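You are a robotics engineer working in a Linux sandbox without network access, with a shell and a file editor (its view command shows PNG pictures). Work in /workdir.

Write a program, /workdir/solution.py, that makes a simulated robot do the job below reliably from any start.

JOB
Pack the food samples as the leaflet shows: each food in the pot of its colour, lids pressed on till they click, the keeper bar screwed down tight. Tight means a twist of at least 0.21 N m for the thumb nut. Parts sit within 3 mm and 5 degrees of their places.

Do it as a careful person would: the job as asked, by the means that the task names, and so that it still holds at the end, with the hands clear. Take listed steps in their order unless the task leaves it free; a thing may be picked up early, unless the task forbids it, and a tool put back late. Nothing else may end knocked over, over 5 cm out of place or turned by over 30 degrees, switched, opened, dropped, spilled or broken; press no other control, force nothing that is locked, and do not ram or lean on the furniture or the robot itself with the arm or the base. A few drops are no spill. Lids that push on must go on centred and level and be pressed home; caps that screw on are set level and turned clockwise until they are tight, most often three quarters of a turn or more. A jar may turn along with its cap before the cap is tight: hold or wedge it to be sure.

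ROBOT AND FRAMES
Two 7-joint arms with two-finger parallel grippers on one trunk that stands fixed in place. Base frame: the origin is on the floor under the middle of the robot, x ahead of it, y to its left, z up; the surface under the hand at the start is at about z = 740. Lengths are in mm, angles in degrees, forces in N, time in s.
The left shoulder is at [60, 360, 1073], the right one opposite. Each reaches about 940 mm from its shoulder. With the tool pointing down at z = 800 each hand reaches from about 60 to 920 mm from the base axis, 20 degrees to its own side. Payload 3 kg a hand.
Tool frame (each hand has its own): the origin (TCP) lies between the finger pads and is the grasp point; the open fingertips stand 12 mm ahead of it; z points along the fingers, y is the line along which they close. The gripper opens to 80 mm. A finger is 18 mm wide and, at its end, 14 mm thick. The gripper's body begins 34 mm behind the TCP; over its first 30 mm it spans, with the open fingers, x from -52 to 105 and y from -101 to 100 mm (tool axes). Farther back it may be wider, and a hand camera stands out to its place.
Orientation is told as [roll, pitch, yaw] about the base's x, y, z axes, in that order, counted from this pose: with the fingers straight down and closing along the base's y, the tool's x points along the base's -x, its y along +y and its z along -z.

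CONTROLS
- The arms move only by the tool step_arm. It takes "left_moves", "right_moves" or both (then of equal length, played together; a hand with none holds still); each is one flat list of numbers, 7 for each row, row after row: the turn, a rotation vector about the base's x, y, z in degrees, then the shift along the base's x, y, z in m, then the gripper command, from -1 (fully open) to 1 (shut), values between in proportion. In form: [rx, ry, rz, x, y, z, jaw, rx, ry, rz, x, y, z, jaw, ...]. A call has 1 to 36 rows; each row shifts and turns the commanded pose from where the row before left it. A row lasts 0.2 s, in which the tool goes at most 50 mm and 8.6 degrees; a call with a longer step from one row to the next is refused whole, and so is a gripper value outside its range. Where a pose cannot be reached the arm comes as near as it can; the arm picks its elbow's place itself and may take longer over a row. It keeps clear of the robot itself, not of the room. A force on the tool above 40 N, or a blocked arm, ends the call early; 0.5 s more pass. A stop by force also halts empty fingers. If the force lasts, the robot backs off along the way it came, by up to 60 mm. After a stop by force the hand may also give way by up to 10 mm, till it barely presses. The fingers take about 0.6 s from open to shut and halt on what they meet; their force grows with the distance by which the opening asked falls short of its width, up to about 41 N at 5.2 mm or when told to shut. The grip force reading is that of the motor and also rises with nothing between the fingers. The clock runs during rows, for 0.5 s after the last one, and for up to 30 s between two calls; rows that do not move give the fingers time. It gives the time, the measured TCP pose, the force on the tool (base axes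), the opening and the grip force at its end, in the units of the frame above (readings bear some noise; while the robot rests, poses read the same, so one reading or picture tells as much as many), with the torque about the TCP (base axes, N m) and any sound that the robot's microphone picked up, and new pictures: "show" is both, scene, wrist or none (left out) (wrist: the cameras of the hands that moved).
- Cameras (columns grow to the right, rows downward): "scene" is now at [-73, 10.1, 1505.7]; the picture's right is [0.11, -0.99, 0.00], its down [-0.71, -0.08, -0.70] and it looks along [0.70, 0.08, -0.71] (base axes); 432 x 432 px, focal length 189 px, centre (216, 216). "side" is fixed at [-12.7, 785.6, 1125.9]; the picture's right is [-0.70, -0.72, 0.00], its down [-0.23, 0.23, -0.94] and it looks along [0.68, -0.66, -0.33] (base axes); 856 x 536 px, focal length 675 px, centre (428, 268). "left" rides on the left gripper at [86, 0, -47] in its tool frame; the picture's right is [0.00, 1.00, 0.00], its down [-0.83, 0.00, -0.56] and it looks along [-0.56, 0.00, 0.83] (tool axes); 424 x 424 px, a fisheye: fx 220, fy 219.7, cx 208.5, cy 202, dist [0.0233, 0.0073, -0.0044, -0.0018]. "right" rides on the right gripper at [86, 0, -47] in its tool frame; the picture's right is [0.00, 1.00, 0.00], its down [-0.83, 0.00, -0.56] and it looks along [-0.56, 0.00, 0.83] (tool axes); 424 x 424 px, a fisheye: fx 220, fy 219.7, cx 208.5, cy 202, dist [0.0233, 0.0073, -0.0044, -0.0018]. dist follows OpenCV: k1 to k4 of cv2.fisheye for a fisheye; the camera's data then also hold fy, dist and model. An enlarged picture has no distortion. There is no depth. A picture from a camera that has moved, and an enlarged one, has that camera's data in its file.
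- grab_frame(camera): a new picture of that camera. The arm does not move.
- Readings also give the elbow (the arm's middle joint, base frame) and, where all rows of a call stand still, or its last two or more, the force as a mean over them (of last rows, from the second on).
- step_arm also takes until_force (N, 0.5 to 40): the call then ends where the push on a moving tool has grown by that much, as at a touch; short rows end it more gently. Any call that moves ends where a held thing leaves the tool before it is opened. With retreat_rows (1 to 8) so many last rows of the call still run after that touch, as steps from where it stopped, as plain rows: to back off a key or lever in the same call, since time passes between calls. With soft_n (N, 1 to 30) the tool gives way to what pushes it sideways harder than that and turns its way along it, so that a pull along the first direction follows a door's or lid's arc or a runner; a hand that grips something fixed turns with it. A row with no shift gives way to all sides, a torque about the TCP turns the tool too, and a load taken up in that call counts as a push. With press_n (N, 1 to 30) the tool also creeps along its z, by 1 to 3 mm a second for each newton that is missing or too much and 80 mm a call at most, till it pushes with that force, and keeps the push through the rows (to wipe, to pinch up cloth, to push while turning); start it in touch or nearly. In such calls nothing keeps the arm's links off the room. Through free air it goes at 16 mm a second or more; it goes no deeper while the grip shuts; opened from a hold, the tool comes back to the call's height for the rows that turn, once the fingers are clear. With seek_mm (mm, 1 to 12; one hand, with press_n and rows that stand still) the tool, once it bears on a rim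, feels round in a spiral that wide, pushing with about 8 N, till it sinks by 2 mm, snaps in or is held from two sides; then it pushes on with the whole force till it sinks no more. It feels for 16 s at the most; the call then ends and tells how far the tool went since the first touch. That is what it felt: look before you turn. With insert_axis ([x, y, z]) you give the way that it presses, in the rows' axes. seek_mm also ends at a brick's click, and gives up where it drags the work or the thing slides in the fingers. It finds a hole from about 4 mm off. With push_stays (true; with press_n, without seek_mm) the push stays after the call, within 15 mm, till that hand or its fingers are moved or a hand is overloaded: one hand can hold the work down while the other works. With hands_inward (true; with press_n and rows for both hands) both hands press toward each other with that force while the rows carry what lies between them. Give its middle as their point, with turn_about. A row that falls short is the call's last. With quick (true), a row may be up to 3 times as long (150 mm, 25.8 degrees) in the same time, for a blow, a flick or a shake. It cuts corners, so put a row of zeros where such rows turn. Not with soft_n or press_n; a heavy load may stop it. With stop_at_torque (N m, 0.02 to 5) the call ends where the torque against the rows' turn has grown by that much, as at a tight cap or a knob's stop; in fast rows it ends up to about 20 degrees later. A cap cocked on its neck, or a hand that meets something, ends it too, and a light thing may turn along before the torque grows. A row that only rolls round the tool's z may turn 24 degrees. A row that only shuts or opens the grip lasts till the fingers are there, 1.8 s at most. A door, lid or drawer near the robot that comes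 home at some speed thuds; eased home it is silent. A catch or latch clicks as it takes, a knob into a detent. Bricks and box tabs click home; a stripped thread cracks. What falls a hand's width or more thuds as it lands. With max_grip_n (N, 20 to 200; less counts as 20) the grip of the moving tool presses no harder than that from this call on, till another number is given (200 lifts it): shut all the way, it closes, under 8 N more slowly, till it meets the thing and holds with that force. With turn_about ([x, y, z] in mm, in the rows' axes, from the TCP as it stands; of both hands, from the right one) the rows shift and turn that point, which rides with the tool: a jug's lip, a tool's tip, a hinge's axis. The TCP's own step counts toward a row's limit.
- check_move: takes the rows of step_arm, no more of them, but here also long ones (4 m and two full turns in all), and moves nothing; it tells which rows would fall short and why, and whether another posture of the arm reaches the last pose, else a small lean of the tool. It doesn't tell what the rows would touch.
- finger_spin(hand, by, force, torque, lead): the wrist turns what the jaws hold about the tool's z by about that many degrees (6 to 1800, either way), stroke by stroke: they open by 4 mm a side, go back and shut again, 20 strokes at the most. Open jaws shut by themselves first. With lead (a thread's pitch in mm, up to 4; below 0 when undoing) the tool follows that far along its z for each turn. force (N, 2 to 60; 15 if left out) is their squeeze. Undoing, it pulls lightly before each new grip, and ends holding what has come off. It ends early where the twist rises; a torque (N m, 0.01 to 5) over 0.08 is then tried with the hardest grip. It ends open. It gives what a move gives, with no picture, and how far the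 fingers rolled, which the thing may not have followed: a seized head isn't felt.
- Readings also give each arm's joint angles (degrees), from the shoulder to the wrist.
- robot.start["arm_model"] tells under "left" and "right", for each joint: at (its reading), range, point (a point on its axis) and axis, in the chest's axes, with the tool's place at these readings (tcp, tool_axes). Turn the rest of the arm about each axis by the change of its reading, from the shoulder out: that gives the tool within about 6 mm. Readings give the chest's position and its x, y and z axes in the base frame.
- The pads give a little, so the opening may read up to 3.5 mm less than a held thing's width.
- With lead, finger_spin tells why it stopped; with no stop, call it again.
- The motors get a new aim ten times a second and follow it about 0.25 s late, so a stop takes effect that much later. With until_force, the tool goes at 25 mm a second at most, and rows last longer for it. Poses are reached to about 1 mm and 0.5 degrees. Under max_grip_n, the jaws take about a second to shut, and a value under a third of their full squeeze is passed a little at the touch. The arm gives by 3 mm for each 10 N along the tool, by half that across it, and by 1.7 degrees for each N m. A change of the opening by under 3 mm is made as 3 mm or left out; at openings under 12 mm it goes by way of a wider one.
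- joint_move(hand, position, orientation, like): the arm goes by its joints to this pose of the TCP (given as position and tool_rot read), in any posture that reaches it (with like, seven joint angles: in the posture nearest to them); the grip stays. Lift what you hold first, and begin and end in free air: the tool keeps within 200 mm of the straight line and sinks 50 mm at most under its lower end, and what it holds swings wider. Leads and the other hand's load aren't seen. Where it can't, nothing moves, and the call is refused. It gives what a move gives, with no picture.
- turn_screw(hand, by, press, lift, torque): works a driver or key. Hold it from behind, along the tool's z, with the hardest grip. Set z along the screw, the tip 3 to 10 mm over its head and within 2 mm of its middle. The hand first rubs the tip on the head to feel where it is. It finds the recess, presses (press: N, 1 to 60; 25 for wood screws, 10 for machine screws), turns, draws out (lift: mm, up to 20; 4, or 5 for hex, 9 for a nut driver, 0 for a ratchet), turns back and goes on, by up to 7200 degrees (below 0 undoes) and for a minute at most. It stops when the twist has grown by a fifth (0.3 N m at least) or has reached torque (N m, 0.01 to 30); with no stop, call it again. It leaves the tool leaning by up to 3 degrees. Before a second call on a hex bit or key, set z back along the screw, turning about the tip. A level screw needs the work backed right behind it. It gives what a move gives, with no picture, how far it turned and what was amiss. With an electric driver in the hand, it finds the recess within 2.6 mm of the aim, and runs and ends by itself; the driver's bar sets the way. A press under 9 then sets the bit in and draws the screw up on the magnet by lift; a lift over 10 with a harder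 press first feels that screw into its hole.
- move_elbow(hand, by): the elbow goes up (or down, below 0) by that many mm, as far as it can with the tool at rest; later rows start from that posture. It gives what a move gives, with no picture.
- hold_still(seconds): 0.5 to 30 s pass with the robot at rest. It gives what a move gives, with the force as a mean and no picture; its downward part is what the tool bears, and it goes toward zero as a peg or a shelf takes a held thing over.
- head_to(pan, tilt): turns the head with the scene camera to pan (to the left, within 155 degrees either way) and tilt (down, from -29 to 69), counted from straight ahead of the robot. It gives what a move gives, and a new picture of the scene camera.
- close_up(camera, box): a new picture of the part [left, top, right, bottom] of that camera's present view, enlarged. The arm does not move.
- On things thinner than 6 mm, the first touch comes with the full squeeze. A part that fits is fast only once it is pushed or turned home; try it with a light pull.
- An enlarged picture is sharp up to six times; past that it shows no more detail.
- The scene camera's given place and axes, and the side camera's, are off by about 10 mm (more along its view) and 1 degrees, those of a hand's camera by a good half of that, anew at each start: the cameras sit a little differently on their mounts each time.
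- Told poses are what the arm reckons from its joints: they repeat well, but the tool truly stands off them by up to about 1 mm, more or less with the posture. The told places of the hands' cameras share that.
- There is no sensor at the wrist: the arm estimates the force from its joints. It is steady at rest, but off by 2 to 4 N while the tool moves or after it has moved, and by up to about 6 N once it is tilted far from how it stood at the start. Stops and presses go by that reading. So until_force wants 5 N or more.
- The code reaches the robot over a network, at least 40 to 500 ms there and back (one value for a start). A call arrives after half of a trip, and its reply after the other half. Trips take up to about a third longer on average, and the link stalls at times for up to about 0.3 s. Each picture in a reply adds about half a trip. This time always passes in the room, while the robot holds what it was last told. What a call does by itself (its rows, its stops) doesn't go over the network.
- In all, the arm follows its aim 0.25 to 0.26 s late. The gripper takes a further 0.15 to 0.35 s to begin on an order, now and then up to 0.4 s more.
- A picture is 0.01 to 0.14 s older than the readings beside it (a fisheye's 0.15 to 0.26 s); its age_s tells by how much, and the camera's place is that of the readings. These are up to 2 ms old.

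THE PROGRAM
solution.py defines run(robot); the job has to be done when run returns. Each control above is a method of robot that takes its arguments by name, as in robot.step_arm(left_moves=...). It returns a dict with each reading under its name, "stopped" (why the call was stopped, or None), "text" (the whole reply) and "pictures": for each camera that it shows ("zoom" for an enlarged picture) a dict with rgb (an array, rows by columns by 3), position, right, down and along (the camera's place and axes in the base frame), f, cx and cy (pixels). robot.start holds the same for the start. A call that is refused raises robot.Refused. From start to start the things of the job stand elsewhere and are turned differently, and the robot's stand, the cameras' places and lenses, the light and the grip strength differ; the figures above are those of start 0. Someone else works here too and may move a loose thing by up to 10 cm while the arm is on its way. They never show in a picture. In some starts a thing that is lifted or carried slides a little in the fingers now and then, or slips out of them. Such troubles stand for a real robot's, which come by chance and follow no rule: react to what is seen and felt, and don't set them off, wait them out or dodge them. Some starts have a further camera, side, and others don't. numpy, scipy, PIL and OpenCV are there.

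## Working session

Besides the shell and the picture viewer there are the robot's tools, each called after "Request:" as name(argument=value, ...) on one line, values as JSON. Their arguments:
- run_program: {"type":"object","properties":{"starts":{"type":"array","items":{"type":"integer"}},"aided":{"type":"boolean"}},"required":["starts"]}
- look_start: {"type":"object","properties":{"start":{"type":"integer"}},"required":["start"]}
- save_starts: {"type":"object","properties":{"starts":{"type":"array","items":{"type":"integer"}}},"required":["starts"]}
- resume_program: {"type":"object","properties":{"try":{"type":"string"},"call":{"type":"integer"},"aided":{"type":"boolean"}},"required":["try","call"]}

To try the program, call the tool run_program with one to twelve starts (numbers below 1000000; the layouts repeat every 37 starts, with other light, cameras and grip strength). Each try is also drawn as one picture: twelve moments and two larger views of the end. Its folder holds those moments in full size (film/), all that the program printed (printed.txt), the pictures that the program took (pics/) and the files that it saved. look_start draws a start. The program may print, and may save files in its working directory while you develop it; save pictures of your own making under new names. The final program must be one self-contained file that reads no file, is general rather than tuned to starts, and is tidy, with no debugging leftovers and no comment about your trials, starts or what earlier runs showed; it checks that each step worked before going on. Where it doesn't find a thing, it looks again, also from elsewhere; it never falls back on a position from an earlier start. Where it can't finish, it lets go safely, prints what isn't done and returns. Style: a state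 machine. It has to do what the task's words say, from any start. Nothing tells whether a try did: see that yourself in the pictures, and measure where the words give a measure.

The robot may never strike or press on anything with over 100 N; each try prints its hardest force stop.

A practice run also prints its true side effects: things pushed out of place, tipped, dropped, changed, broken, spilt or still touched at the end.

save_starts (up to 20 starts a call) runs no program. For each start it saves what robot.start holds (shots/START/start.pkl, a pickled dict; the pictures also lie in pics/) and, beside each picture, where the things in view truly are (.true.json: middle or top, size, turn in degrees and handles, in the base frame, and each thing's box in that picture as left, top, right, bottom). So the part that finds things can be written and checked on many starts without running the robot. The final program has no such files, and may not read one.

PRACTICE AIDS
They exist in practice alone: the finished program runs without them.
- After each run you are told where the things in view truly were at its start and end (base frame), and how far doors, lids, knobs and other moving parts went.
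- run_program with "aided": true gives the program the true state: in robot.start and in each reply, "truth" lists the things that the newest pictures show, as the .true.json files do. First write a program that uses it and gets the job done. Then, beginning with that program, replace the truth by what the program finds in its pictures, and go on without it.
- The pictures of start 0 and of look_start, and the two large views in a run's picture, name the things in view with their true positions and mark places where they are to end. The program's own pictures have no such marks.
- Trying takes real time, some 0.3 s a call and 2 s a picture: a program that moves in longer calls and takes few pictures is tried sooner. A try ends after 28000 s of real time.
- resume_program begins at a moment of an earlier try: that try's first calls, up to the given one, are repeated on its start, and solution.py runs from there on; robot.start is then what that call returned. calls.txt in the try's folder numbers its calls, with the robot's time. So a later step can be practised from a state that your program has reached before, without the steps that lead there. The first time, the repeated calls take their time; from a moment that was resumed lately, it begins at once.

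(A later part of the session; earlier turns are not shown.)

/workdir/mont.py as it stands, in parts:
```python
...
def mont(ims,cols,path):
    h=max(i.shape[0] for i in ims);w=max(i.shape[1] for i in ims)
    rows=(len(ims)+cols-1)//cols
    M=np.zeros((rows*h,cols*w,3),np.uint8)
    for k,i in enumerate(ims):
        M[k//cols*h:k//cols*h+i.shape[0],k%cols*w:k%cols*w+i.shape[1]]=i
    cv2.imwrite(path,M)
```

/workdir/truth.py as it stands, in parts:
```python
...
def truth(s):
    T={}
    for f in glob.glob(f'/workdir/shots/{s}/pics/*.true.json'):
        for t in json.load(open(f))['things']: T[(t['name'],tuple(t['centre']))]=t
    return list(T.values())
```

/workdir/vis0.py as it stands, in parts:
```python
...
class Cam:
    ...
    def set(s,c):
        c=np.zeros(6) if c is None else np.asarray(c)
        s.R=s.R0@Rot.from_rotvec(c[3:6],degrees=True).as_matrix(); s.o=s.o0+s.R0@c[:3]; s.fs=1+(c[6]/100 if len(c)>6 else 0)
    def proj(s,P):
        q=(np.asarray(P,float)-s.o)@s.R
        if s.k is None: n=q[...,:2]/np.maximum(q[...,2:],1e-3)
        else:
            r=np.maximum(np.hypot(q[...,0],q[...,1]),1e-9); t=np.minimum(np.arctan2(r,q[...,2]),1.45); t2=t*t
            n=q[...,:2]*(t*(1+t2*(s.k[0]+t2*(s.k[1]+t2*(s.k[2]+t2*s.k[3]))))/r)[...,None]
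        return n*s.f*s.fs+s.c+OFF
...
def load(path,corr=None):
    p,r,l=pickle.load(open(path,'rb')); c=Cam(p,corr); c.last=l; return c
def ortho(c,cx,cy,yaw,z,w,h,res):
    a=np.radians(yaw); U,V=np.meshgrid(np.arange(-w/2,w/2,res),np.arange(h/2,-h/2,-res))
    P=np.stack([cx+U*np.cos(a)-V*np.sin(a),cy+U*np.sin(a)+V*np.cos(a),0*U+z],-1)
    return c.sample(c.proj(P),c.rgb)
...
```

```bash
cd /workdir && cat ba0.py meas.py truth.py mont.py; ls runs; ls runs/005_start0 runs/006_start0
```

```text
from vis0 import *
import sys
def model(g):
    px,py,r,lw,l0,l1,z=g
    L=[]
    for i in (-1,0,1):
        for j in (-1,1):
            L.append(circ((i*px,j*py),r,z))
            if (i,j)==(0,1): continue
            L+= [seg((i*px-lw,j*l0,z),(i*px+lw,j*l0,z),14),seg((i*px-lw,j*(l0+2),z),(i*px-lw,j*(l1-2),z),4),seg((i*px+lw,j*(l0+2),z),(i*px+lw,j*(l1-2),z),4)]
    return np.concatenate([l[0] for l in L]),np.concatenate([l[1] for l in L])
def world(x,P,T):
    R=Rot.from_euler('z',x[2],degrees=True).as_matrix()
    return P@R.T+[x[0],x[1],0],T@R.T
for hands in (['left'],['right'],['left','right']):
  cams=[(h,load(f'runs/004_start0/{h}_c{k}.pkl')) for h in hands for k in [0,1,2,3,4,5,6,7,8,9,'z0','z1']]
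  x=np.array([675,7,-89,82,46,25.7,33.5,75,92,760]+[0]*14,float)
  def setc(x):
    for h,c in cams: c.set(x[10:17] if h=='left' else x[17:24])
  for rng in (14,10,6,4,2.5,2,2):
    setc(x); P,T=world(x,*model(x[3:10])); obs=[edges(c,P,T,rng*(1 if c.k is not None else 1.2)) for h,c in cams]
    def f(y,sep=False):
        setc(y); P,T=world(y,*model(y[3:10]))
        r=[(((c.proj(P)-o[0])*o[1]).sum(1))[o[2]>8] for (h,c),o in zip(cams,obs)]
        if sep: return r
        return np.concatenate(r+[y[10:]*np.array([.01,.01,.01,.1,.1,.1,100]*2),(y[3:9]-x[3:9])*(30 if rng>5 else 0)])
    x=least_squares(f,x,loss='cauchy',f_scale=rng/4).x
  print(hands,x.round(2)); print([round(float(np.median(abs(r))),2) for r in f(x,True)])
  # per view offsets
  if len(hands)==2:
   for (h,c),o in zip(cams,obs):
    def g(d):
        P,T=world(x[:3]+[d[0],d[1],d[3]],*model(x[3:10])); P=P+[0,0,d[2]]
        return (((c.proj(P)-o[0])*o[1]).sum(1))[o[2]>8]
    r=least_squares(g,np.zeros(4),loss='cauchy',f_scale=.4); print(h,r.x.round(2),np.median(abs(r.fun)).round(2),c.last[h+'_tool_rot'])
pickle.dump(x,open('ba0.pkl','wb'))
from vis0 import *
from mont import mont
np.set_printoptions(suppress=True,linewidth=200)
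CL=[-1.56,-1.67,-10.62,0.05,0.32,-0.24,0.1]; CR=[3.76,-12.69,-12.59,-.54,.37,.18,.35]
d='runs/005_start0/'
def fit(cams,mod,x,rngs=(6,4,2,1.5,1.5),name='',thr=6):
    x=np.array(x,float)
    for rng in rngs:
        obs=[edges(c,*mod(x,c),rng) for c in cams]
        f=lambda y:np.concatenate([(((c.proj(mod(y,c)[0])-o[0])*o[1]).sum(1))[o[2]>thr] for c,o in zip(cams,obs)])
        r=least_squares(f,x,loss='cauchy',f_scale=rng/4);x=r.x
    print(name,x.round(2),np.median(abs(r.fun)).round(2))
    for c in cams:
        uv=c.proj(mod(x,c)[0]); m=uv.mean(0); h=max(np.ptp(uv,axis=0).max()*.7,20); s=300/(2*h)
        im=cv2.warpAffine(c.rgb[...,::-1],np.array([[s,0,150-s*m[0]],[0,s,150-s*m[1]]]),(300,300),flags=cv2.INTER_CUBIC)
        for p in (uv-m)*s+150: cv2.circle(im,tuple(int(round(v*8)) for v in p),6,(0,0,255),-1,shift=3)
        IMS.append(im)
    return x
IMS=[]
if __name__=='__main__':
    pc=[load(d+f'o{k}.pkl',CL) for k in range(5)]
    p0=pc[1].onz(np.array([181,75.]),785); print(p0)
    fit(pc,lambda x,c:circ(x[:2],x[2],x[3]),[*p0[:2],21.7,785],name='pot inner')
    def far(x,c,r,z,span=200,flip=0):
        a=np.degrees(np.arctan2(x[1]-c.o[1],x[0]-c.o[0]))+flip; return circ(x[:2],r,z,32,a-span/2,a+span/2)
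    fit(pc,lambda x,c:far(x,c,x[2],x[3],170),[*p0[:2],24.5,784],rngs=(3,2,1.5),name='pot outer')
    lc=[load(d+f'o{k}.pkl',CL) for k in (3,4,5,6,7,8)]
    fit(lc[1:],lambda x,c:far(x,c,x[2],x[3],170),[533,349,28.5,753],name='lid outer')
    fit(lc[1:],lambda x,c:far(x,c,x[2],x[3],160,180),[533,349,21,753],name='lid inner near')
    fit(lc[1:],lambda x,c:far(x,c,x[2],x[3],160),[533,349,21,752],name='lid inner far')
    fit(lc[1:],lambda x,c:far(x,c,x[2],x[3],100,180),[533,349,28.5,740],rngs=(2,1.5,1.5),name='lid bottom')
    nc=[load(d+f'n{k}.pkl',CL) for k in (0,1)]+[load('runs/004_start0/nut0.pkl',CL),load('runs/004_start0/left_c4.pkl',CL),load('runs/004_start0/left_c7.pkl',CL)]
    p0=nc[1].onz(np.array([247,147.]),752); print(p0)
    fit(nc,lambda x,c:circ(x[:2],x[2],x[3],24),[*p0[:2],4,753],rngs=(4,3,2,1.5),name='nut hole')
    fit(nc,lambda x,c:far(x,c,x[2],x[3],170),[*p0[:2],15,752],rngs=(4,3,2,1.5),name='nut outer')
    bc=[load(d+f'b{k}.pkl',CR) for k in (0,1,2)]
    def holes(x,c):
        a=np.radians(x[2]); L=[circ((x[0]+i*x[3]*np.cos(a),x[1]+i*x[3]*np.sin(a)),x[4] if i else x[5],x[6],20) for i in (-1,0,1)]
        return np.concatenate([l[0] for l in L]),np.concatenate([l[1] for l in L])
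    fit(bc,holes,[714,-291,-79,41,4.5,4.5,762],rngs=(4,3,2,1.5),name='bar holes')
    mont(IMS,7,'v.png')
import json,glob,numpy as np
def truth(s):
    T={}
    for f in glob.glob(f'/workdir/shots/{s}/pics/*.true.json'):
        for t in json.load(open(f))['things']: T[(t['name'],tuple(t['centre']))]=t
    return list(T.values())
import cv2,numpy as np,sys,os
def mont(ims,cols,path):
    h=max(i.shape[0] for i in ims);w=max(i.shape[1] for i in ims)
    rows=(len(ims)+cols-1)//cols
    M=np.zeros((rows*h,cols*w,3),np.uint8)
    for k,i in enumerate(ims):
        M[k//cols*h:k//cols*h+i.shape[0],k%cols*w:k%cols*w+i.shape[1]]=i
    cv2.imwrite(path,M)
003_start0
004_start0
005_start0
006_start0
007_start0
008_start0
009_start0
010_start0
runs/005_start0:
b0.pkl
b0.png
b1.pkl
b1.png
b2.pkl
b2.png
calls.txt
f0.pkl
f0.png
f1.pkl
f1.png
f2.pkl
f2.png
film
film.png
half.pkl
half.png
n0.pkl
n0.png
n1.pkl
n1.png
nz0.pkl
nz0.png
nz1.pkl
nz1.png
o0.pkl
o0.png
o1.pkl
o1.png
o2.pkl
o2.png
o3.pkl
o3.png
o4.pkl
o4.png
o5.pkl
o5.png
o6.pkl
o6.png
o7.pkl
o7.png
o8.pkl
o8.png
os2.pkl
os2.png
os6.pkl
os6.png
oz2.pkl
oz2.png
oz6.pkl
oz6.png
pics
printed.txt
sh.pkl
sh.png
solution.py
sst.pkl
sst.png
st0.pkl
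st0.png
st1.pkl
st1.png
stz0.pkl
stz0.png
stz1.pkl
stz1.png

runs/006_start0:
brown_a.pkl
brown_a.png
brown_g.pkl
brown_g.png
brown_h.pkl
brown_h.png
brown_p.pkl
brown_p.png
calls.txt
carr_a.pkl
carr_a.png
carr_g.pkl
carr_g.png
carr_h.pkl
carr_h.png
carr_p.pkl
carr_p.png
carr_s.pkl
carr_s.png
chay_a.pkl
chay_a.png
chay_g.pkl
chay_g.png
chay_h.pkl
chay_h.png
chay_p.pkl
chay_p.png
chay_s.pkl
chay_s.png
chic_a.pkl
chic_a.png
chic_g.pkl
chic_g.png
chic_h.pkl
chic_h.png
chic_p.pkl
chic_p.png
chic_s.pkl
chic_s.png
film
film.png
green_a.pkl
green_a.png
green_g.pkl
green_g.png
green_h.pkl
green_h.png
green_p.pkl
green_p.png
orange_a.pkl
orange_a.png
orange_g.pkl
orange_g.png
orange_h.pkl
orange_h.png
orange_p.pkl
orange_p.png
pics
printed.txt
solution.py
t.pkl
t.png
```

```bash
cd /workdir && cat runs/006_start0/solution.py runs/007_start0/solution.py; python -c "
import cv2
from mont import mont
ims=[cv2.imread(f'shots/{s}/pics/000_{c}.png') for s in (0,1,24) for c in ('scene','left','right')]
mont(ims,3,'v.png')"
```

```text
import numpy as np, cv2, pickle
from scipy.spatial.transform import Rotation as Rot
R0=np.diag([-1.,1.,-1.])
def rpy2R(a): return Rot.from_euler('xyz',a,degrees=True).as_matrix()@R0
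class B:
    def __init__(s,robot):
        s.r=robot; s.last=robot.start; s.jaw={h:1-s.last[h+'_finger_gap']/40 if s.last[h+'_grasp_force']<5 else 1 for h in('left','right')}
        s.jaw={h:max(-1,v) for h,v in s.jaw.items()}
        s.cmd={h:s.pose(h) for h in ('left','right')}
    def pose(s,h): return np.array(s.last[h+'_position'],float), rpy2R(s.last[h+'_tool_rot'])
    def go(s,h,p=None,rpy=None,gap=None,step=45,still=1,d=None,**k):
        if gap is not None: s.jaw[h]=1-gap/40
        p0,Ra=s.cmd[h]; R=Ra if rpy is None else rpy2R(rpy)
        p=p0+(0 if d is None else np.array(d)) if p is None else np.array(p,float)
        d=p-p0; w=Rot.from_matrix(R@Ra.T).as_rotvec(degrees=True)
        n=int(max(1,np.ceil(np.linalg.norm(d)/step),np.ceil(np.linalg.norm(w)/8)))
        rows=[list(w/n)+list(d/n/1000)+[s.jaw[h]]]*n+[[0]*6+[s.jaw[h]]]*still
        s.last=s.r.step_arm(**{h+'_moves':[float(x) for r in rows for x in r]},**k)
        s.cmd[h]=(p,R)
        if s.last['stopped'] or 'press_n' in k: s.cmd[h]=s.pose(h)
        s.show(h); return s.last
    def fine(s,h,p,rpy=None):
        s.go(h,p,rpy)
        for i in range(3):
            e=np.array(p)-s.pose(h)[0]
            if np.linalg.norm(e[:2])<.35: break
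            s.go(h,d=e*[.8,.8,0])
    def show(s,h):
        l=s.last; ex=[t for t in l['text'].split('\n') if not t.startswith(('time','left_','right_','chest','head','left joints','right joints'))]
        print(l['time'],h[0],l[h+'_position'],l[h+'_tool_rot'],'F',l[h+'_wrist_force'],'gap',l[h+'_finger_gap'],l[h+'_grasp_force'],*ex)
    def snap(s,cam,name,box=None):
        r=s.r.grab_frame(camera=cam) if box is None else s.r.close_up(camera=cam,box=box)
        p=list(r['pictures'].values())[0]
        pickle.dump((p,{k:v for k,v in r.items() if k!='pictures'},{k:v for k,v in s.last.items() if k!='pictures'}),open(name+'.pkl','wb'))
        cv2.imwrite(name+'.png',p['rgb'][...,::-1]); s.T={t['name']:t for t in r.get('truth',[])}
        return p
def well(i,j,z):
    a=np.radians(-88.95); return np.array([675+82*i*np.cos(a)-46*j*np.sin(a),6.45+82*i*np.sin(a)+46*j*np.cos(a),z])
def run(robot):
    b=B(robot); h='left'
    for n,(i,j) in (('orange',(1,1)),('brown',(0,1)),('green',(0,-1))):
        b.snap(h,'t'); c=np.array(b.T[n+' sample pot']['centre'])
        b.go(h,[c[0],c[1],900],[0,0,0],gap=70); b.go(h,[c[0],c[1],830]); b.snap(h,'t'); c=np.array(b.T[n+' sample pot']['centre']); print(n,c)
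        b.go(h,[c[0],c[1],815]); b.go(h,[c[0],c[1],782],step=15); b.go(h,gap=0,max_grip_n=25); b.snap(h,n+'_g')
        b.go(h,d=[0,0,110]); b.go(h,well(i,j,892)); b.fine(h,well(i,j,812)); b.snap(h,n+'_h'); 
        b.go(h,d=[0,0,-35],step=3,until_force=8,still=0); b.snap(h,n+'_p'); b.go(h,gap=58); b.go(h,d=[0,0,100]); b.snap(h,n+'_a'); print(b.T[n+' sample pot'])
    b.go(h,[600,350,950],gap=80)
    h='right'
    for n,(i,j),g in (('carrot round',(1,1),20),('chicken bite',(0,1),20),('chayote cube',(0,-1),41)):
        b.snap(h,'t'); c=np.array(b.T[n]['centre']); y=b.T[n]['yaw']+90
        b.go(h,[c[0],c[1],900],[0,0,y],gap=50); b.go(h,[c[0],c[1],810]); b.snap(h,'t'); c=np.array(b.T[n]['centre']); print(n,c)
        b.go(h,[c[0],c[1],800]);b.go(h,[c[0],c[1],766],step=15); b.go(h,gap=0,max_grip_n=g); w=b.last['right_finger_gap']; b.snap(h,n[:4]+'_g')
        b.go(h,d=[0,0,110]); b.go(h,well(i,j,876),[0,0,1]); b.fine(h,well(i,j,825)); b.snap(h,n[:4]+'_h'); 
        b.go(h,d=[0,0,-30],step=3,until_force=6,still=0); b.snap(h,n[:4]+'_p'); b.snap('side',n[:4]+'_s',[400,190,560,300]); b.go(h,d=[0,0,2]); b.go(h,gap=w+8); b.go(h,d=[70,0,70]); b.snap(h,n[:4]+'_a'); print(b.T[n])
    b.go(h,[600,-300,950],gap=80)
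import numpy as np, cv2, pickle
from scipy.spatial.transform import Rotation as Rot
R0=np.diag([-1.,1.,-1.])
def rpy2R(a): return Rot.from_euler('xyz',a,degrees=True).as_matrix()@R0
class B:
    def __init__(s,robot):
        s.r=robot; s.last=robot.start; s.jaw={h:1-s.last[h+'_finger_gap']/40 if s.last[h+'_grasp_force']<5 else 1 for h in('left','right')}
        s.jaw={h:max(-1,v) for h,v in s.jaw.items()}
        s.cmd={h:s.pose(h) for h in ('left','right')}
    def pose(s,h): return np.array(s.last[h+'_position'],float), rpy2R(s.last[h+'_tool_rot'])
    def go(s,h,p=None,rpy=None,gap=None,step=45,still=1,d=None,**k):
        if gap is not None: s.jaw[h]=1-gap/40
        p0,Ra=s.cmd[h]; R=Ra if rpy is None else rpy2R(rpy)
        p=p0+(0 if d is None else np.array(d)) if p is None else np.array(p,float)
        d=p-p0; w=Rot.from_matrix(R@Ra.T).as_rotvec(degrees=True)
        n=int(max(1,np.ceil(np.linalg.norm(d)/step),np.ceil(np.linalg.norm(w)/8)))
        rows=[list(w/n)+list(d/n/1000)+[s.jaw[h]]]*n+[[0]*6+[s.jaw[h]]]*still
        s.last=s.r.step_arm(**{h+'_moves':[float(x) for r in rows for x in r]},**k)
        s.cmd[h]=(p,R)
        if s.last['stopped'] or 'press_n' in k: s.cmd[h]=s.pose(h)
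        s.show(h); return s.last
    def fine(s,h,p,rpy=None):
        s.go(h,p,rpy)
        for i in range(3):
            e=np.array(p)-s.pose(h)[0]
            if np.linalg.norm(e[:2])<.35: break
            s.go(h,d=e*[.8,.8,0])
    def show(s,h):
        l=s.last; ex=[t for t in l['text'].split('\n') if not t.startswith(('time','left_','right_','chest','head','left joints','right joints'))]
        print(l['time'],h[0],l[h+'_position'],l[h+'_tool_rot'],'F',l[h+'_wrist_force'],'gap',l[h+'_finger_gap'],l[h+'_grasp_force'],*ex)
    def snap(s,cam,name,box=None):
        r=s.r.grab_frame(camera=cam) if box is None else s.r.close_up(camera=cam,box=box)
        p=list(r['pictures'].values())[0]
        pickle.dump((p,{k:v for k,v in r.items() if k!='pictures'},{k:v for k,v in s.last.items() if k!='pictures'}),open(name+'.pkl','wb'))
        cv2.imwrite(name+'.png',p['rgb'][...,::-1]); s.T={t['name']:t for t in r.get('truth',[])}
        return p
def well(i,j,z):
    a=np.radians(-88.95); return np.array([675+82*i*np.cos(a)-46*j*np.sin(a),6.45+82*i*np.sin(a)+46*j*np.cos(a),z])
def run(robot):
    b=B(robot); h='left'
    for c,(i,j) in (((533.6,348.8),(0,1)),((467,489),(0,-1))):
        b.go(h,[c[0],c[1],900],[0,0,0],gap=72); b.go(h,[c[0],c[1],790]); b.fine(h,[c[0],c[1],775]); b.go(h,[c[0],c[1],755],step=15); b.go(h,gap=0,max_grip_n=200); b.snap(h,f'lid{j}_g')
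        b.go(h,d=[0,0,130]); b.go(h,well(i,j,885)); b.fine(h,well(i,j,815)); b.snap(h,f'lid{j}_h'); 
        b.go(h,d=[0,0,-25],step=2,until_force=6,still=0)
        for k in range(7): b.go(h,d=[0,0,-1.5],step=.75,still=2)
        b.snap(h,f'lid{j}_p'); b.go(h,d=[0,0,8],step=4); b.go(h,gap=65); b.go(h,d=[0,0,70]); b.snap(h,f'lid{j}_a'); print(b.T['pot lid'])
    b.go(h,[600,350,950],gap=80)
    h='right'
    b.go(h,[714.4,-291.8,900],[0,0,101],gap=72); b.fine(h,[714.4,-291.8,785]); b.go(h,[714.4,-291.8,765],step=10); b.go(h,gap=0,max_grip_n=200); b.snap(h,'bar_g')
    b.go(h,d=[0,0,110]); b.go(h,well(0,0,875),[0,0,91.05]); b.fine(h,well(0,0,842)); b.snap(h,'bar_h')
    b.go(h,d=[0,0,-45],step=3,until_force=8,still=0); b.snap(h,'bar_p'); b.go(h,gap=62); b.go(h,d=[0,0,70]); b.snap(h,'bar_a'); print(b.T['keeper bar'])
    b.go(h,[530.8,-22.7,880],[0,0,0],gap=45);  b.fine(h,[530.8,-22.7,780]); b.go(h,[530.8,-22.7,756],step=10); b.go(h,gap=0); b.snap(h,'nut_g')
    b.go(h,d=[0,0,120]); b.go(h,well(0,0,875)); b.fine(h,well(0,0,846)); b.snap(h,'nut_h')
    b.go(h,d=[0,0,-15],step=1.5,until_force=6,still=0); b.snap('side','nut_s',[430,200,540,280])
```

View /workdir/v.png

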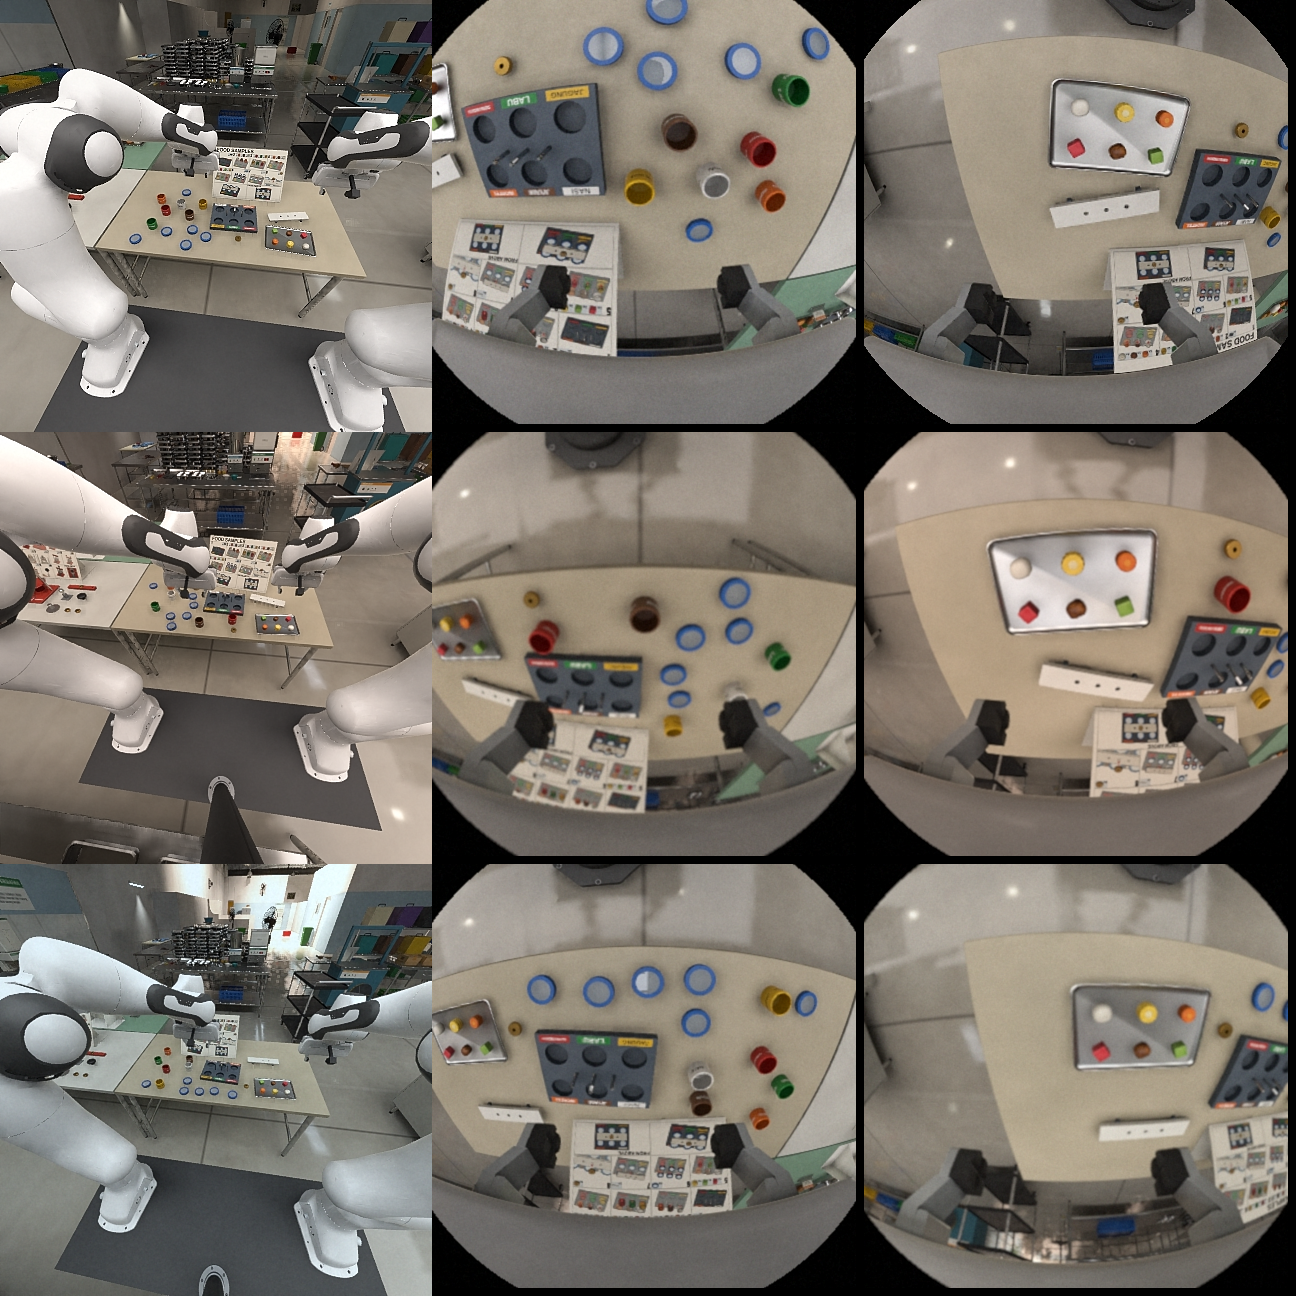

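```bash
cd /workdir && df -h . | tail -1; cat shots/0/pics/000_left.json; echo; ls runs/006_start0/pics | head -8; cat > col0.py <<'E'
from vis0 import *
from truth import truth
np.set_printoptions(suppress=True,linewidth=200,precision=2)
for s in range(0,37,2):
    st=pickle.load(open(f'shots/{s}/start.pkl','rb'))
    T={t['name']:t for t in truth(s)}
    out=[]
    for h in ('left','right'):
        c=Cam(st['pictures'][h])
        o=ortho(c,650,100,0,740,400,800,4).reshape(-1,3)
        tab=np.median(o[(o.sum(1)>200)],0)
        out.append(tab)
    c=Cam(st['pictures']['right']); b=T['keeper bar']; 
    o=ortho(c,b['centre'][0],b['centre'][1],b['yaw'],762,150,24,2).reshape(-1,3); w=np.median(o,0)
    print(s,out[0],out[1],w,out[1]/w, st['left_position'],st['right_position'])
print(list(T.values())[0])
E
python col0.py
```

```text
/dev/vda        252G  1.8G   80G   3% /
{"position": [568.4, 194.7, 1078.6], "right": [0.0004, 1.0, -0.0005], "down": [0.8262, -0.0001, 0.5632], "along": [0.5632, -0.0006, -0.8262], "f": 220.0, "cx": 208.5, "cy": 202.0, "fy": 219.7, "dist": [0.0233, 0.0073, -0.0044, -0.0018], "model": "fisheye", "age_s": 0.237}
000_left.json
000_left.png
000_right.json
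000_right.png
000_scene.json
000_scene.png
000_side.json
000_side.png
0 [158. 148. 132.] [149. 137. 119.] [197. 192. 186.] [0.76 0.71 0.64] [653.7, 196.2, 1030.2] [555.5, -364.3, 1058.6]
2 [171. 148. 117.] [191. 175. 144.] [252. 243. 221.] [0.76 0.72 0.65] [617.0, 232.0, 1057.4] [497.9, -161.0, 1006.0]
4 [208. 191. 168.] [174. 168. 149.] [244. 246. 240.] [0.71 0.68 0.62] [483.1, 44.2, 1039.6] [458.5, -371.7, 1027.6]
6 [132. 127. 112.] [161. 155. 137.] [223. 227. 223.] [0.72 0.68 0.61] [509.5, 112.7, 1057.7] [434.4, -335.0, 995.2]
8 [184. 170. 148.] [174. 155. 135.] [255. 255. 249.] [0.68 0.61 0.54] [478.1, 79.9, 1055.5] [517.2, -335.0, 991.7]
10 [149. 132. 110.] [142. 136. 117.] [187. 188. 179.] [0.76 0.72 0.65] [495.7, 305.4, 1010.6] [590.7, -109.4, 1081.6]
12 [179. 171. 151.] [170. 151. 128.] [229. 217. 205.] [0.74 0.7  0.62] [647.6, 224.9, 997.1] [513.6, -274.7, 1069.9]
14 [171. 157. 133.] [172. 159. 137.] [214. 207. 196.] [0.8  0.77 0.7 ] [561.0, 228.1, 995.4] [631.3, -213.4, 1082.7]
16 [151. 143. 123.] [186. 164. 137.] [249. 232. 215.] [0.75 0.71 0.64] [551.4, 156.6, 1030.3] [488.8, -255.2, 1056.9]
18 [195. 184. 158.] [149. 139. 117.] [187. 184. 171.] [0.8  0.76 0.68] [627.2, 258.7, 1074.2] [524.7, -237.7, 1057.3]
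20 [166. 149. 118.] [200. 182. 144.] [236. 225. 200.] [0.85 0.81 0.72] [599.5, 282.5, 1008.7] [589.7, -161.4, 985.4]
22 [171. 157. 136.] [187. 173. 149.] [238. 230. 219.] [0.79 0.75 0.68] [632.9, 168.2, 1056.9] [572.5, -331.0, 1002.0]
24 [153. 143. 126.] [154. 146. 130.] [214. 210. 198.] [0.72 0.7  0.66] [565.4, 181.4, 1082.6] [590.1, -375.4, 1033.5]
26 [156. 139. 119.] [179. 160. 136.] [229. 216. 202.] [0.78 0.74 0.67] [602.9, 303.5, 997.6] [625.2, -217.4, 1048.2]
28 [155. 140. 119.] [176. 160. 135.] [241. 229. 211.] [0.73 0.7  0.64] [567.5, 227.1, 1047.7] [469.5, -240.0, 1003.4]
30 [156. 141. 114.] [190. 168. 138.] [244. 225. 201.] [0.78 0.75 0.69] [652.0, 170.0, 1032.6] [506.9, -272.5, 1014.3]
32 [173. 155. 135.] [180. 159. 136.] [237. 221. 209.] [0.76 0.72 0.65] [480.9, 62.2, 1040.5] [423.0, -368.0, 1088.9]
34 [176. 159. 133.] [191. 176. 151.] [235. 230. 220.] [0.81 0.77 0.69] [579.5, 306.1, 1089.2] [599.8, -194.7, 1036.2]
36 [150. 138. 120.] [176. 164. 140.] [221. 216. 205.] [0.8  0.76 0.68] [591.1, 238.0, 1067.9] [509.1, -232.7, 1036.2]
{'name': 'sample carrier', 'centre': [566.0, 164.0, 782.0], 'size': [250.0, 188.0, 84.0], 'yaw': -93.0, 'tilt': 0, 'foot_top_z': [740.0, 824.0], 'box': [71, 47, 252, 171]}
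```

```bash
cd /workdir && python -c "
import pickle,numpy as np
st=pickle.load(open('shots/0/start.pkl','rb'))
print(st.keys()); print(st['arm_model']['left'])
"; grep -n -i "check_move" -r runs/*/solution.py | head; grep -h -i -m3 "short\|reach" runs/*/printed.txt | cut -c1-400 | head
```

```text
dict_keys(['stopped', 'text', 'time', 'left_position', 'left_tool_rot', 'left_wrist_force', 'left_torque', 'left_finger_gap', 'left_grasp_force', 'left_joint angles', 'left_elbow', 'right_position', 'right_tool_rot', 'right_wrist_force', 'right_torque', 'right_finger_gap', 'right_grasp_force', 'right_joint angles', 'right_elbow', 'chest position', 'chest axes', 'head pan, tilt', 'pictures', 'arm_model'])
{'at': [11.53, 13.68, 4.18, 106.82, -1.13, 59.46, 16.17], 'range': [[-164.0, 164.0], [-99.0, 99.0], [-164.0, 164.0], [6.0, 174.0], [-164.0, 164.0], [-33.0, 179.0], [-209.0, 119.0]], 'point': [[60.0, 360.0, 0.0], [60.0, 360.0, 0.0], [133.2, 345.1, 307.0], [210.3, 323.2, 287.6], [568.9, 220.9, 164.0], [568.9, 220.9, 164.0], [653.5, 196.3, 57.2]], 'axis': [[0.0, 0.0, -1.0], [0.1999, 0.9798, 0.0], [-0.2317, 0.0473, -0.9716], [0.2688, 0.963, -0.0173], [-0.8279, 0.2402, 0.5069], [0.2784, 0.9605, -0.0003], [-0.0012, 0.0006, 1.0]], 'slides': [False, False, False, False, False, False, False], 'tcp': [653.6, 196.3, -42.8], 'tool_axes': [[-1.0, 0.0, -0.0012], [0.0, 1.0, -0.0006], [0.0012, -0.0006, -1.0]]}
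109.7 r [778.8, 7.4, 864.5] [-0.1, -0.1, 1.2] F [-2.4, 1.4, -0.3] gap 35.8 0.1 right hand out of reach, approached as far as the arm can: row 3 (row 3: the arm is stretched; short by 17.0 mm and 0.0 degrees)
```

```bash
cd /workdir && python -c "
import cv2,glob,os
from mont import mont
ims=[]
for s in (0,1,2,3,5,12,20,21,24,25,26,35):
    f=f'shots/{s}/pics/000_side.png'
    if os.path.exists(f): ims.append(cv2.resize(cv2.imread(f)[0:460,60:760],(525,345),interpolation=cv2.INTER_AREA)); print(s)
mont(ims[:6],3,'v.png')"
```

```text
0
1
2
3
5
12
20
21
24
25
26
35
```

View /workdir/v.png

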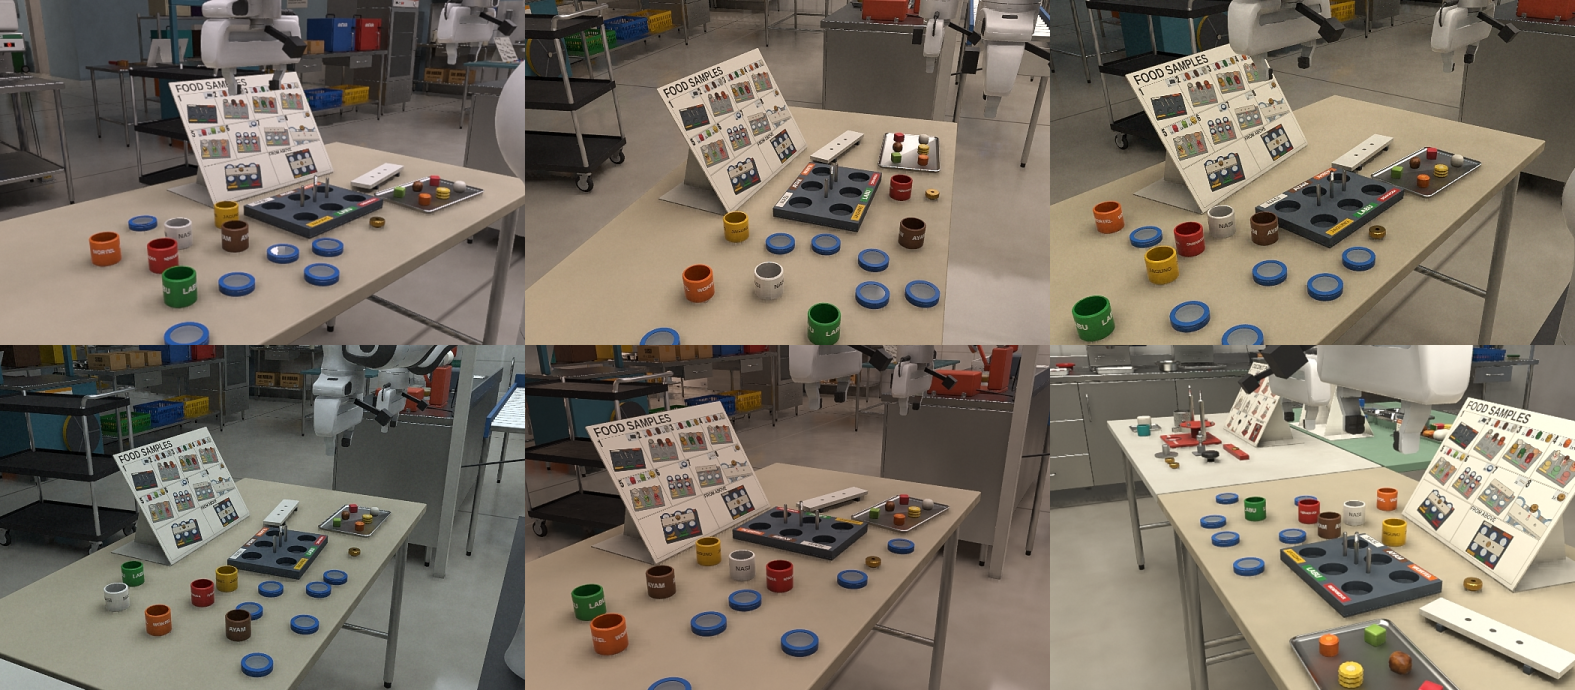

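```bash
cd /workdir && cat > lf0.py <<'E'
from vis0 import *
from mont import mont
st=pickle.load(open('shots/0/start.pkl','rb'))
ims=[]
for h in ('left','right'):
    im=st['pictures'][h]['rgb'][200:400,:,::-1]
    ims.append(cv2.resize(im,None,fx=2,fy=2,interpolation=cv2.INTER_CUBIC))
im=st['pictures']['side']['rgb'][60:300,260:560,::-1]; ims.append(cv2.resize(im,None,fx=2,fy=2,interpolation=cv2.INTER_CUBIC))
im=st['pictures']['scene']['rgb'][130:250,190:310,::-1]; ims.append(cv2.resize(im,None,fx=4,fy=4,interpolation=cv2.INTER_CUBIC))
mont(ims,2,'v.png')
E
python lf0.py
```

```text
(no output)
```

View /workdir/v.png

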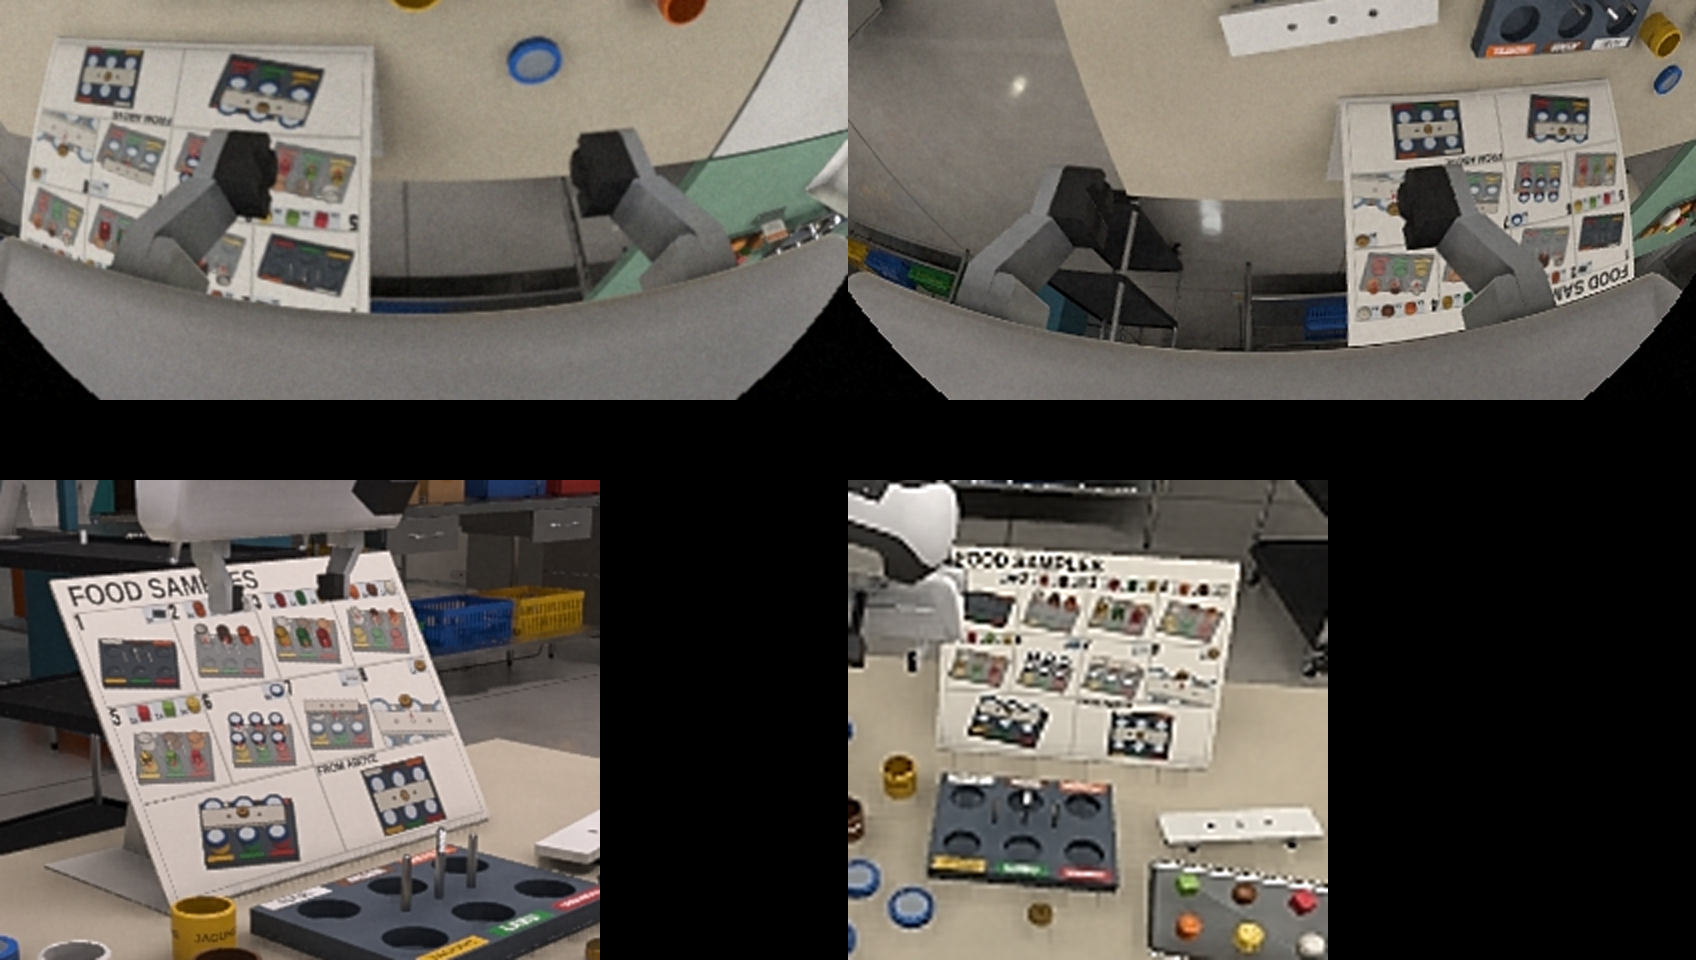

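```bash
cd /workdir && cat > lf1.py <<'E'
from vis0 import *
np.set_printoptions(suppress=True,linewidth=200,precision=1)
st=pickle.load(open('shots/0/start.pkl','rb'))
CL=[-1.56,-1.67,-10.62,0.05,0.32,-0.24,0.1]; CR=[3.76,-12.69,-12.59,-.54,.37,.18,.35]
C={k:Cam(st['pictures'][k],{'left':CL,'right':CR}.get(k)) for k in st['pictures']}
obs=[('left',-1,0,(28,219)),('left',1,0,(187,223)),('right',-1,0,(246,249.5)),('right',1,0,(380,240.5)),('side',1,1,(285,110)),('side',-1,1,(456.5,95.5)),('side',-1,0,(505,229)),('side',1,0,(346,270)),('scene',-1,1,(288.5,150.75)),('scene',-1,0,(280.5,201.75)),('scene',1,0,(211,198))]
def cor(x,s,t):
    a=np.radians(x[2]); l=np.radians(x[5]); f=np.array([np.cos(a),np.sin(a),0]); y=np.array([-f[1],f[0],0])
    return np.array([x[0],x[1],x[6]])+s*x[3]/2*y+t*x[4]*(f*np.sin(l)+[0,0,np.cos(l)])
def f(x):
    C['side'].set(np.r_[0,0,0,x[7:10]]);C['scene'].set(np.r_[0,0,0,x[10:13]])
    return np.r_[np.concatenate([C[c].proj(cor(x,s,t))-uv for c,s,t,uv in obs]),x[7:]*.5]
r=least_squares(f,[830,0,0,370,290,30,742]+[0]*6); print(r.x,r.fun)
E
python lf1.py
cat > lf2.py <<'E'
from vis0 import *
from mont import mont
from truth import truth
ims=[]
for s in range(0,37):
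    st=pickle.load(open(f'shots/{s}/start.pkl','rb'))
    c=Cam(st['pictures']['scene']); b=[t for t in truth(s) if t['name']=='sample carrier'][0]
    ims.append(ortho(c,750,150,-90,740,1300,900,6.5)[...,::-1])
mont(ims,8,'v.png')
E
python lf2.py
```

```text
[847.9 -56.7   0.6 418.1 295.8  31.7 745.7  -0.2  -0.3  -1.3   0.6  -1.   -0.5] [-0.3  0.2 -0.4  0.1  0.4  0.5 -0.3 -1.   0.6 -1.2 -0.5  1.1  1.2 -1.7 -1.2  1.7 -1.3  0.5 -0.2  0.1  1.7 -0.9 -0.1 -0.1 -0.6  0.3 -0.5 -0.2]
```

View /workdir/v.png

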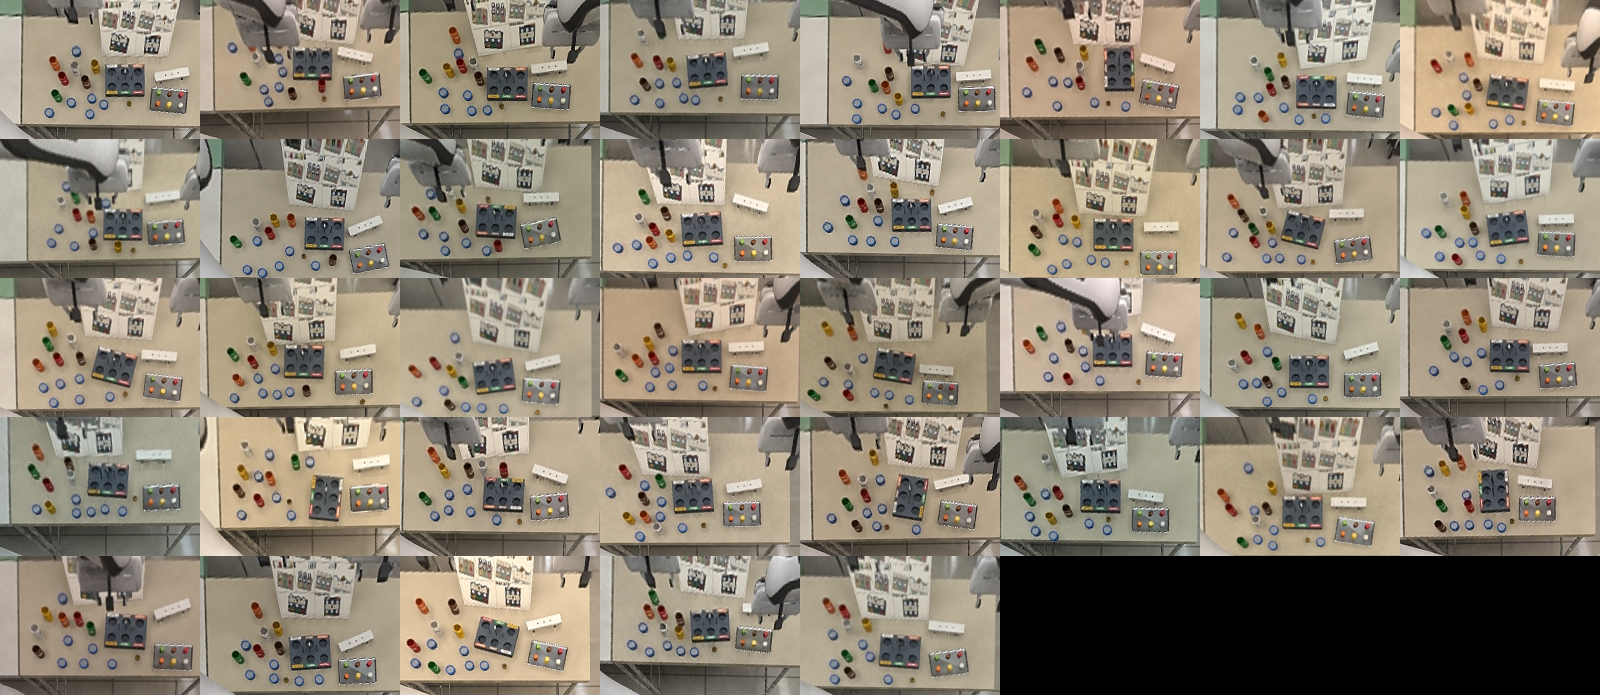

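```bash
cd /workdir && ls runs/007_start0/*.png | tr '\n' ' '; python -c "
import cv2
from mont import mont
f=['005_start0/f0','005_start0/f1','005_start0/f2','006_start0/chic_g','006_start0/chic_h','006_start0/brown_g','006_start0/brown_h','006_start0/chic_a','007_start0/lid1_g','007_start0/lid1_h','007_start0/bar_h','007_start0/nut_h']
mont([cv2.imread('runs/'+x+'.png')[:370] for x in f],4,'v.png')"
```

```text
runs/007_start0/bar_a.png runs/007_start0/bar_g.png runs/007_start0/bar_h.png runs/007_start0/bar_p.png runs/007_start0/film.png runs/007_start0/lid-1_a.png runs/007_start0/lid-1_g.png runs/007_start0/lid-1_h.png runs/007_start0/lid-1_p.png runs/007_start0/lid1_a.png runs/007_start0/lid1_g.png runs/007_start0/lid1_h.png runs/007_start0/lid1_p.png runs/007_start0/nut_g.png runs/007_start0/nut_h.png runs/007_start0/nut_s.png 
```

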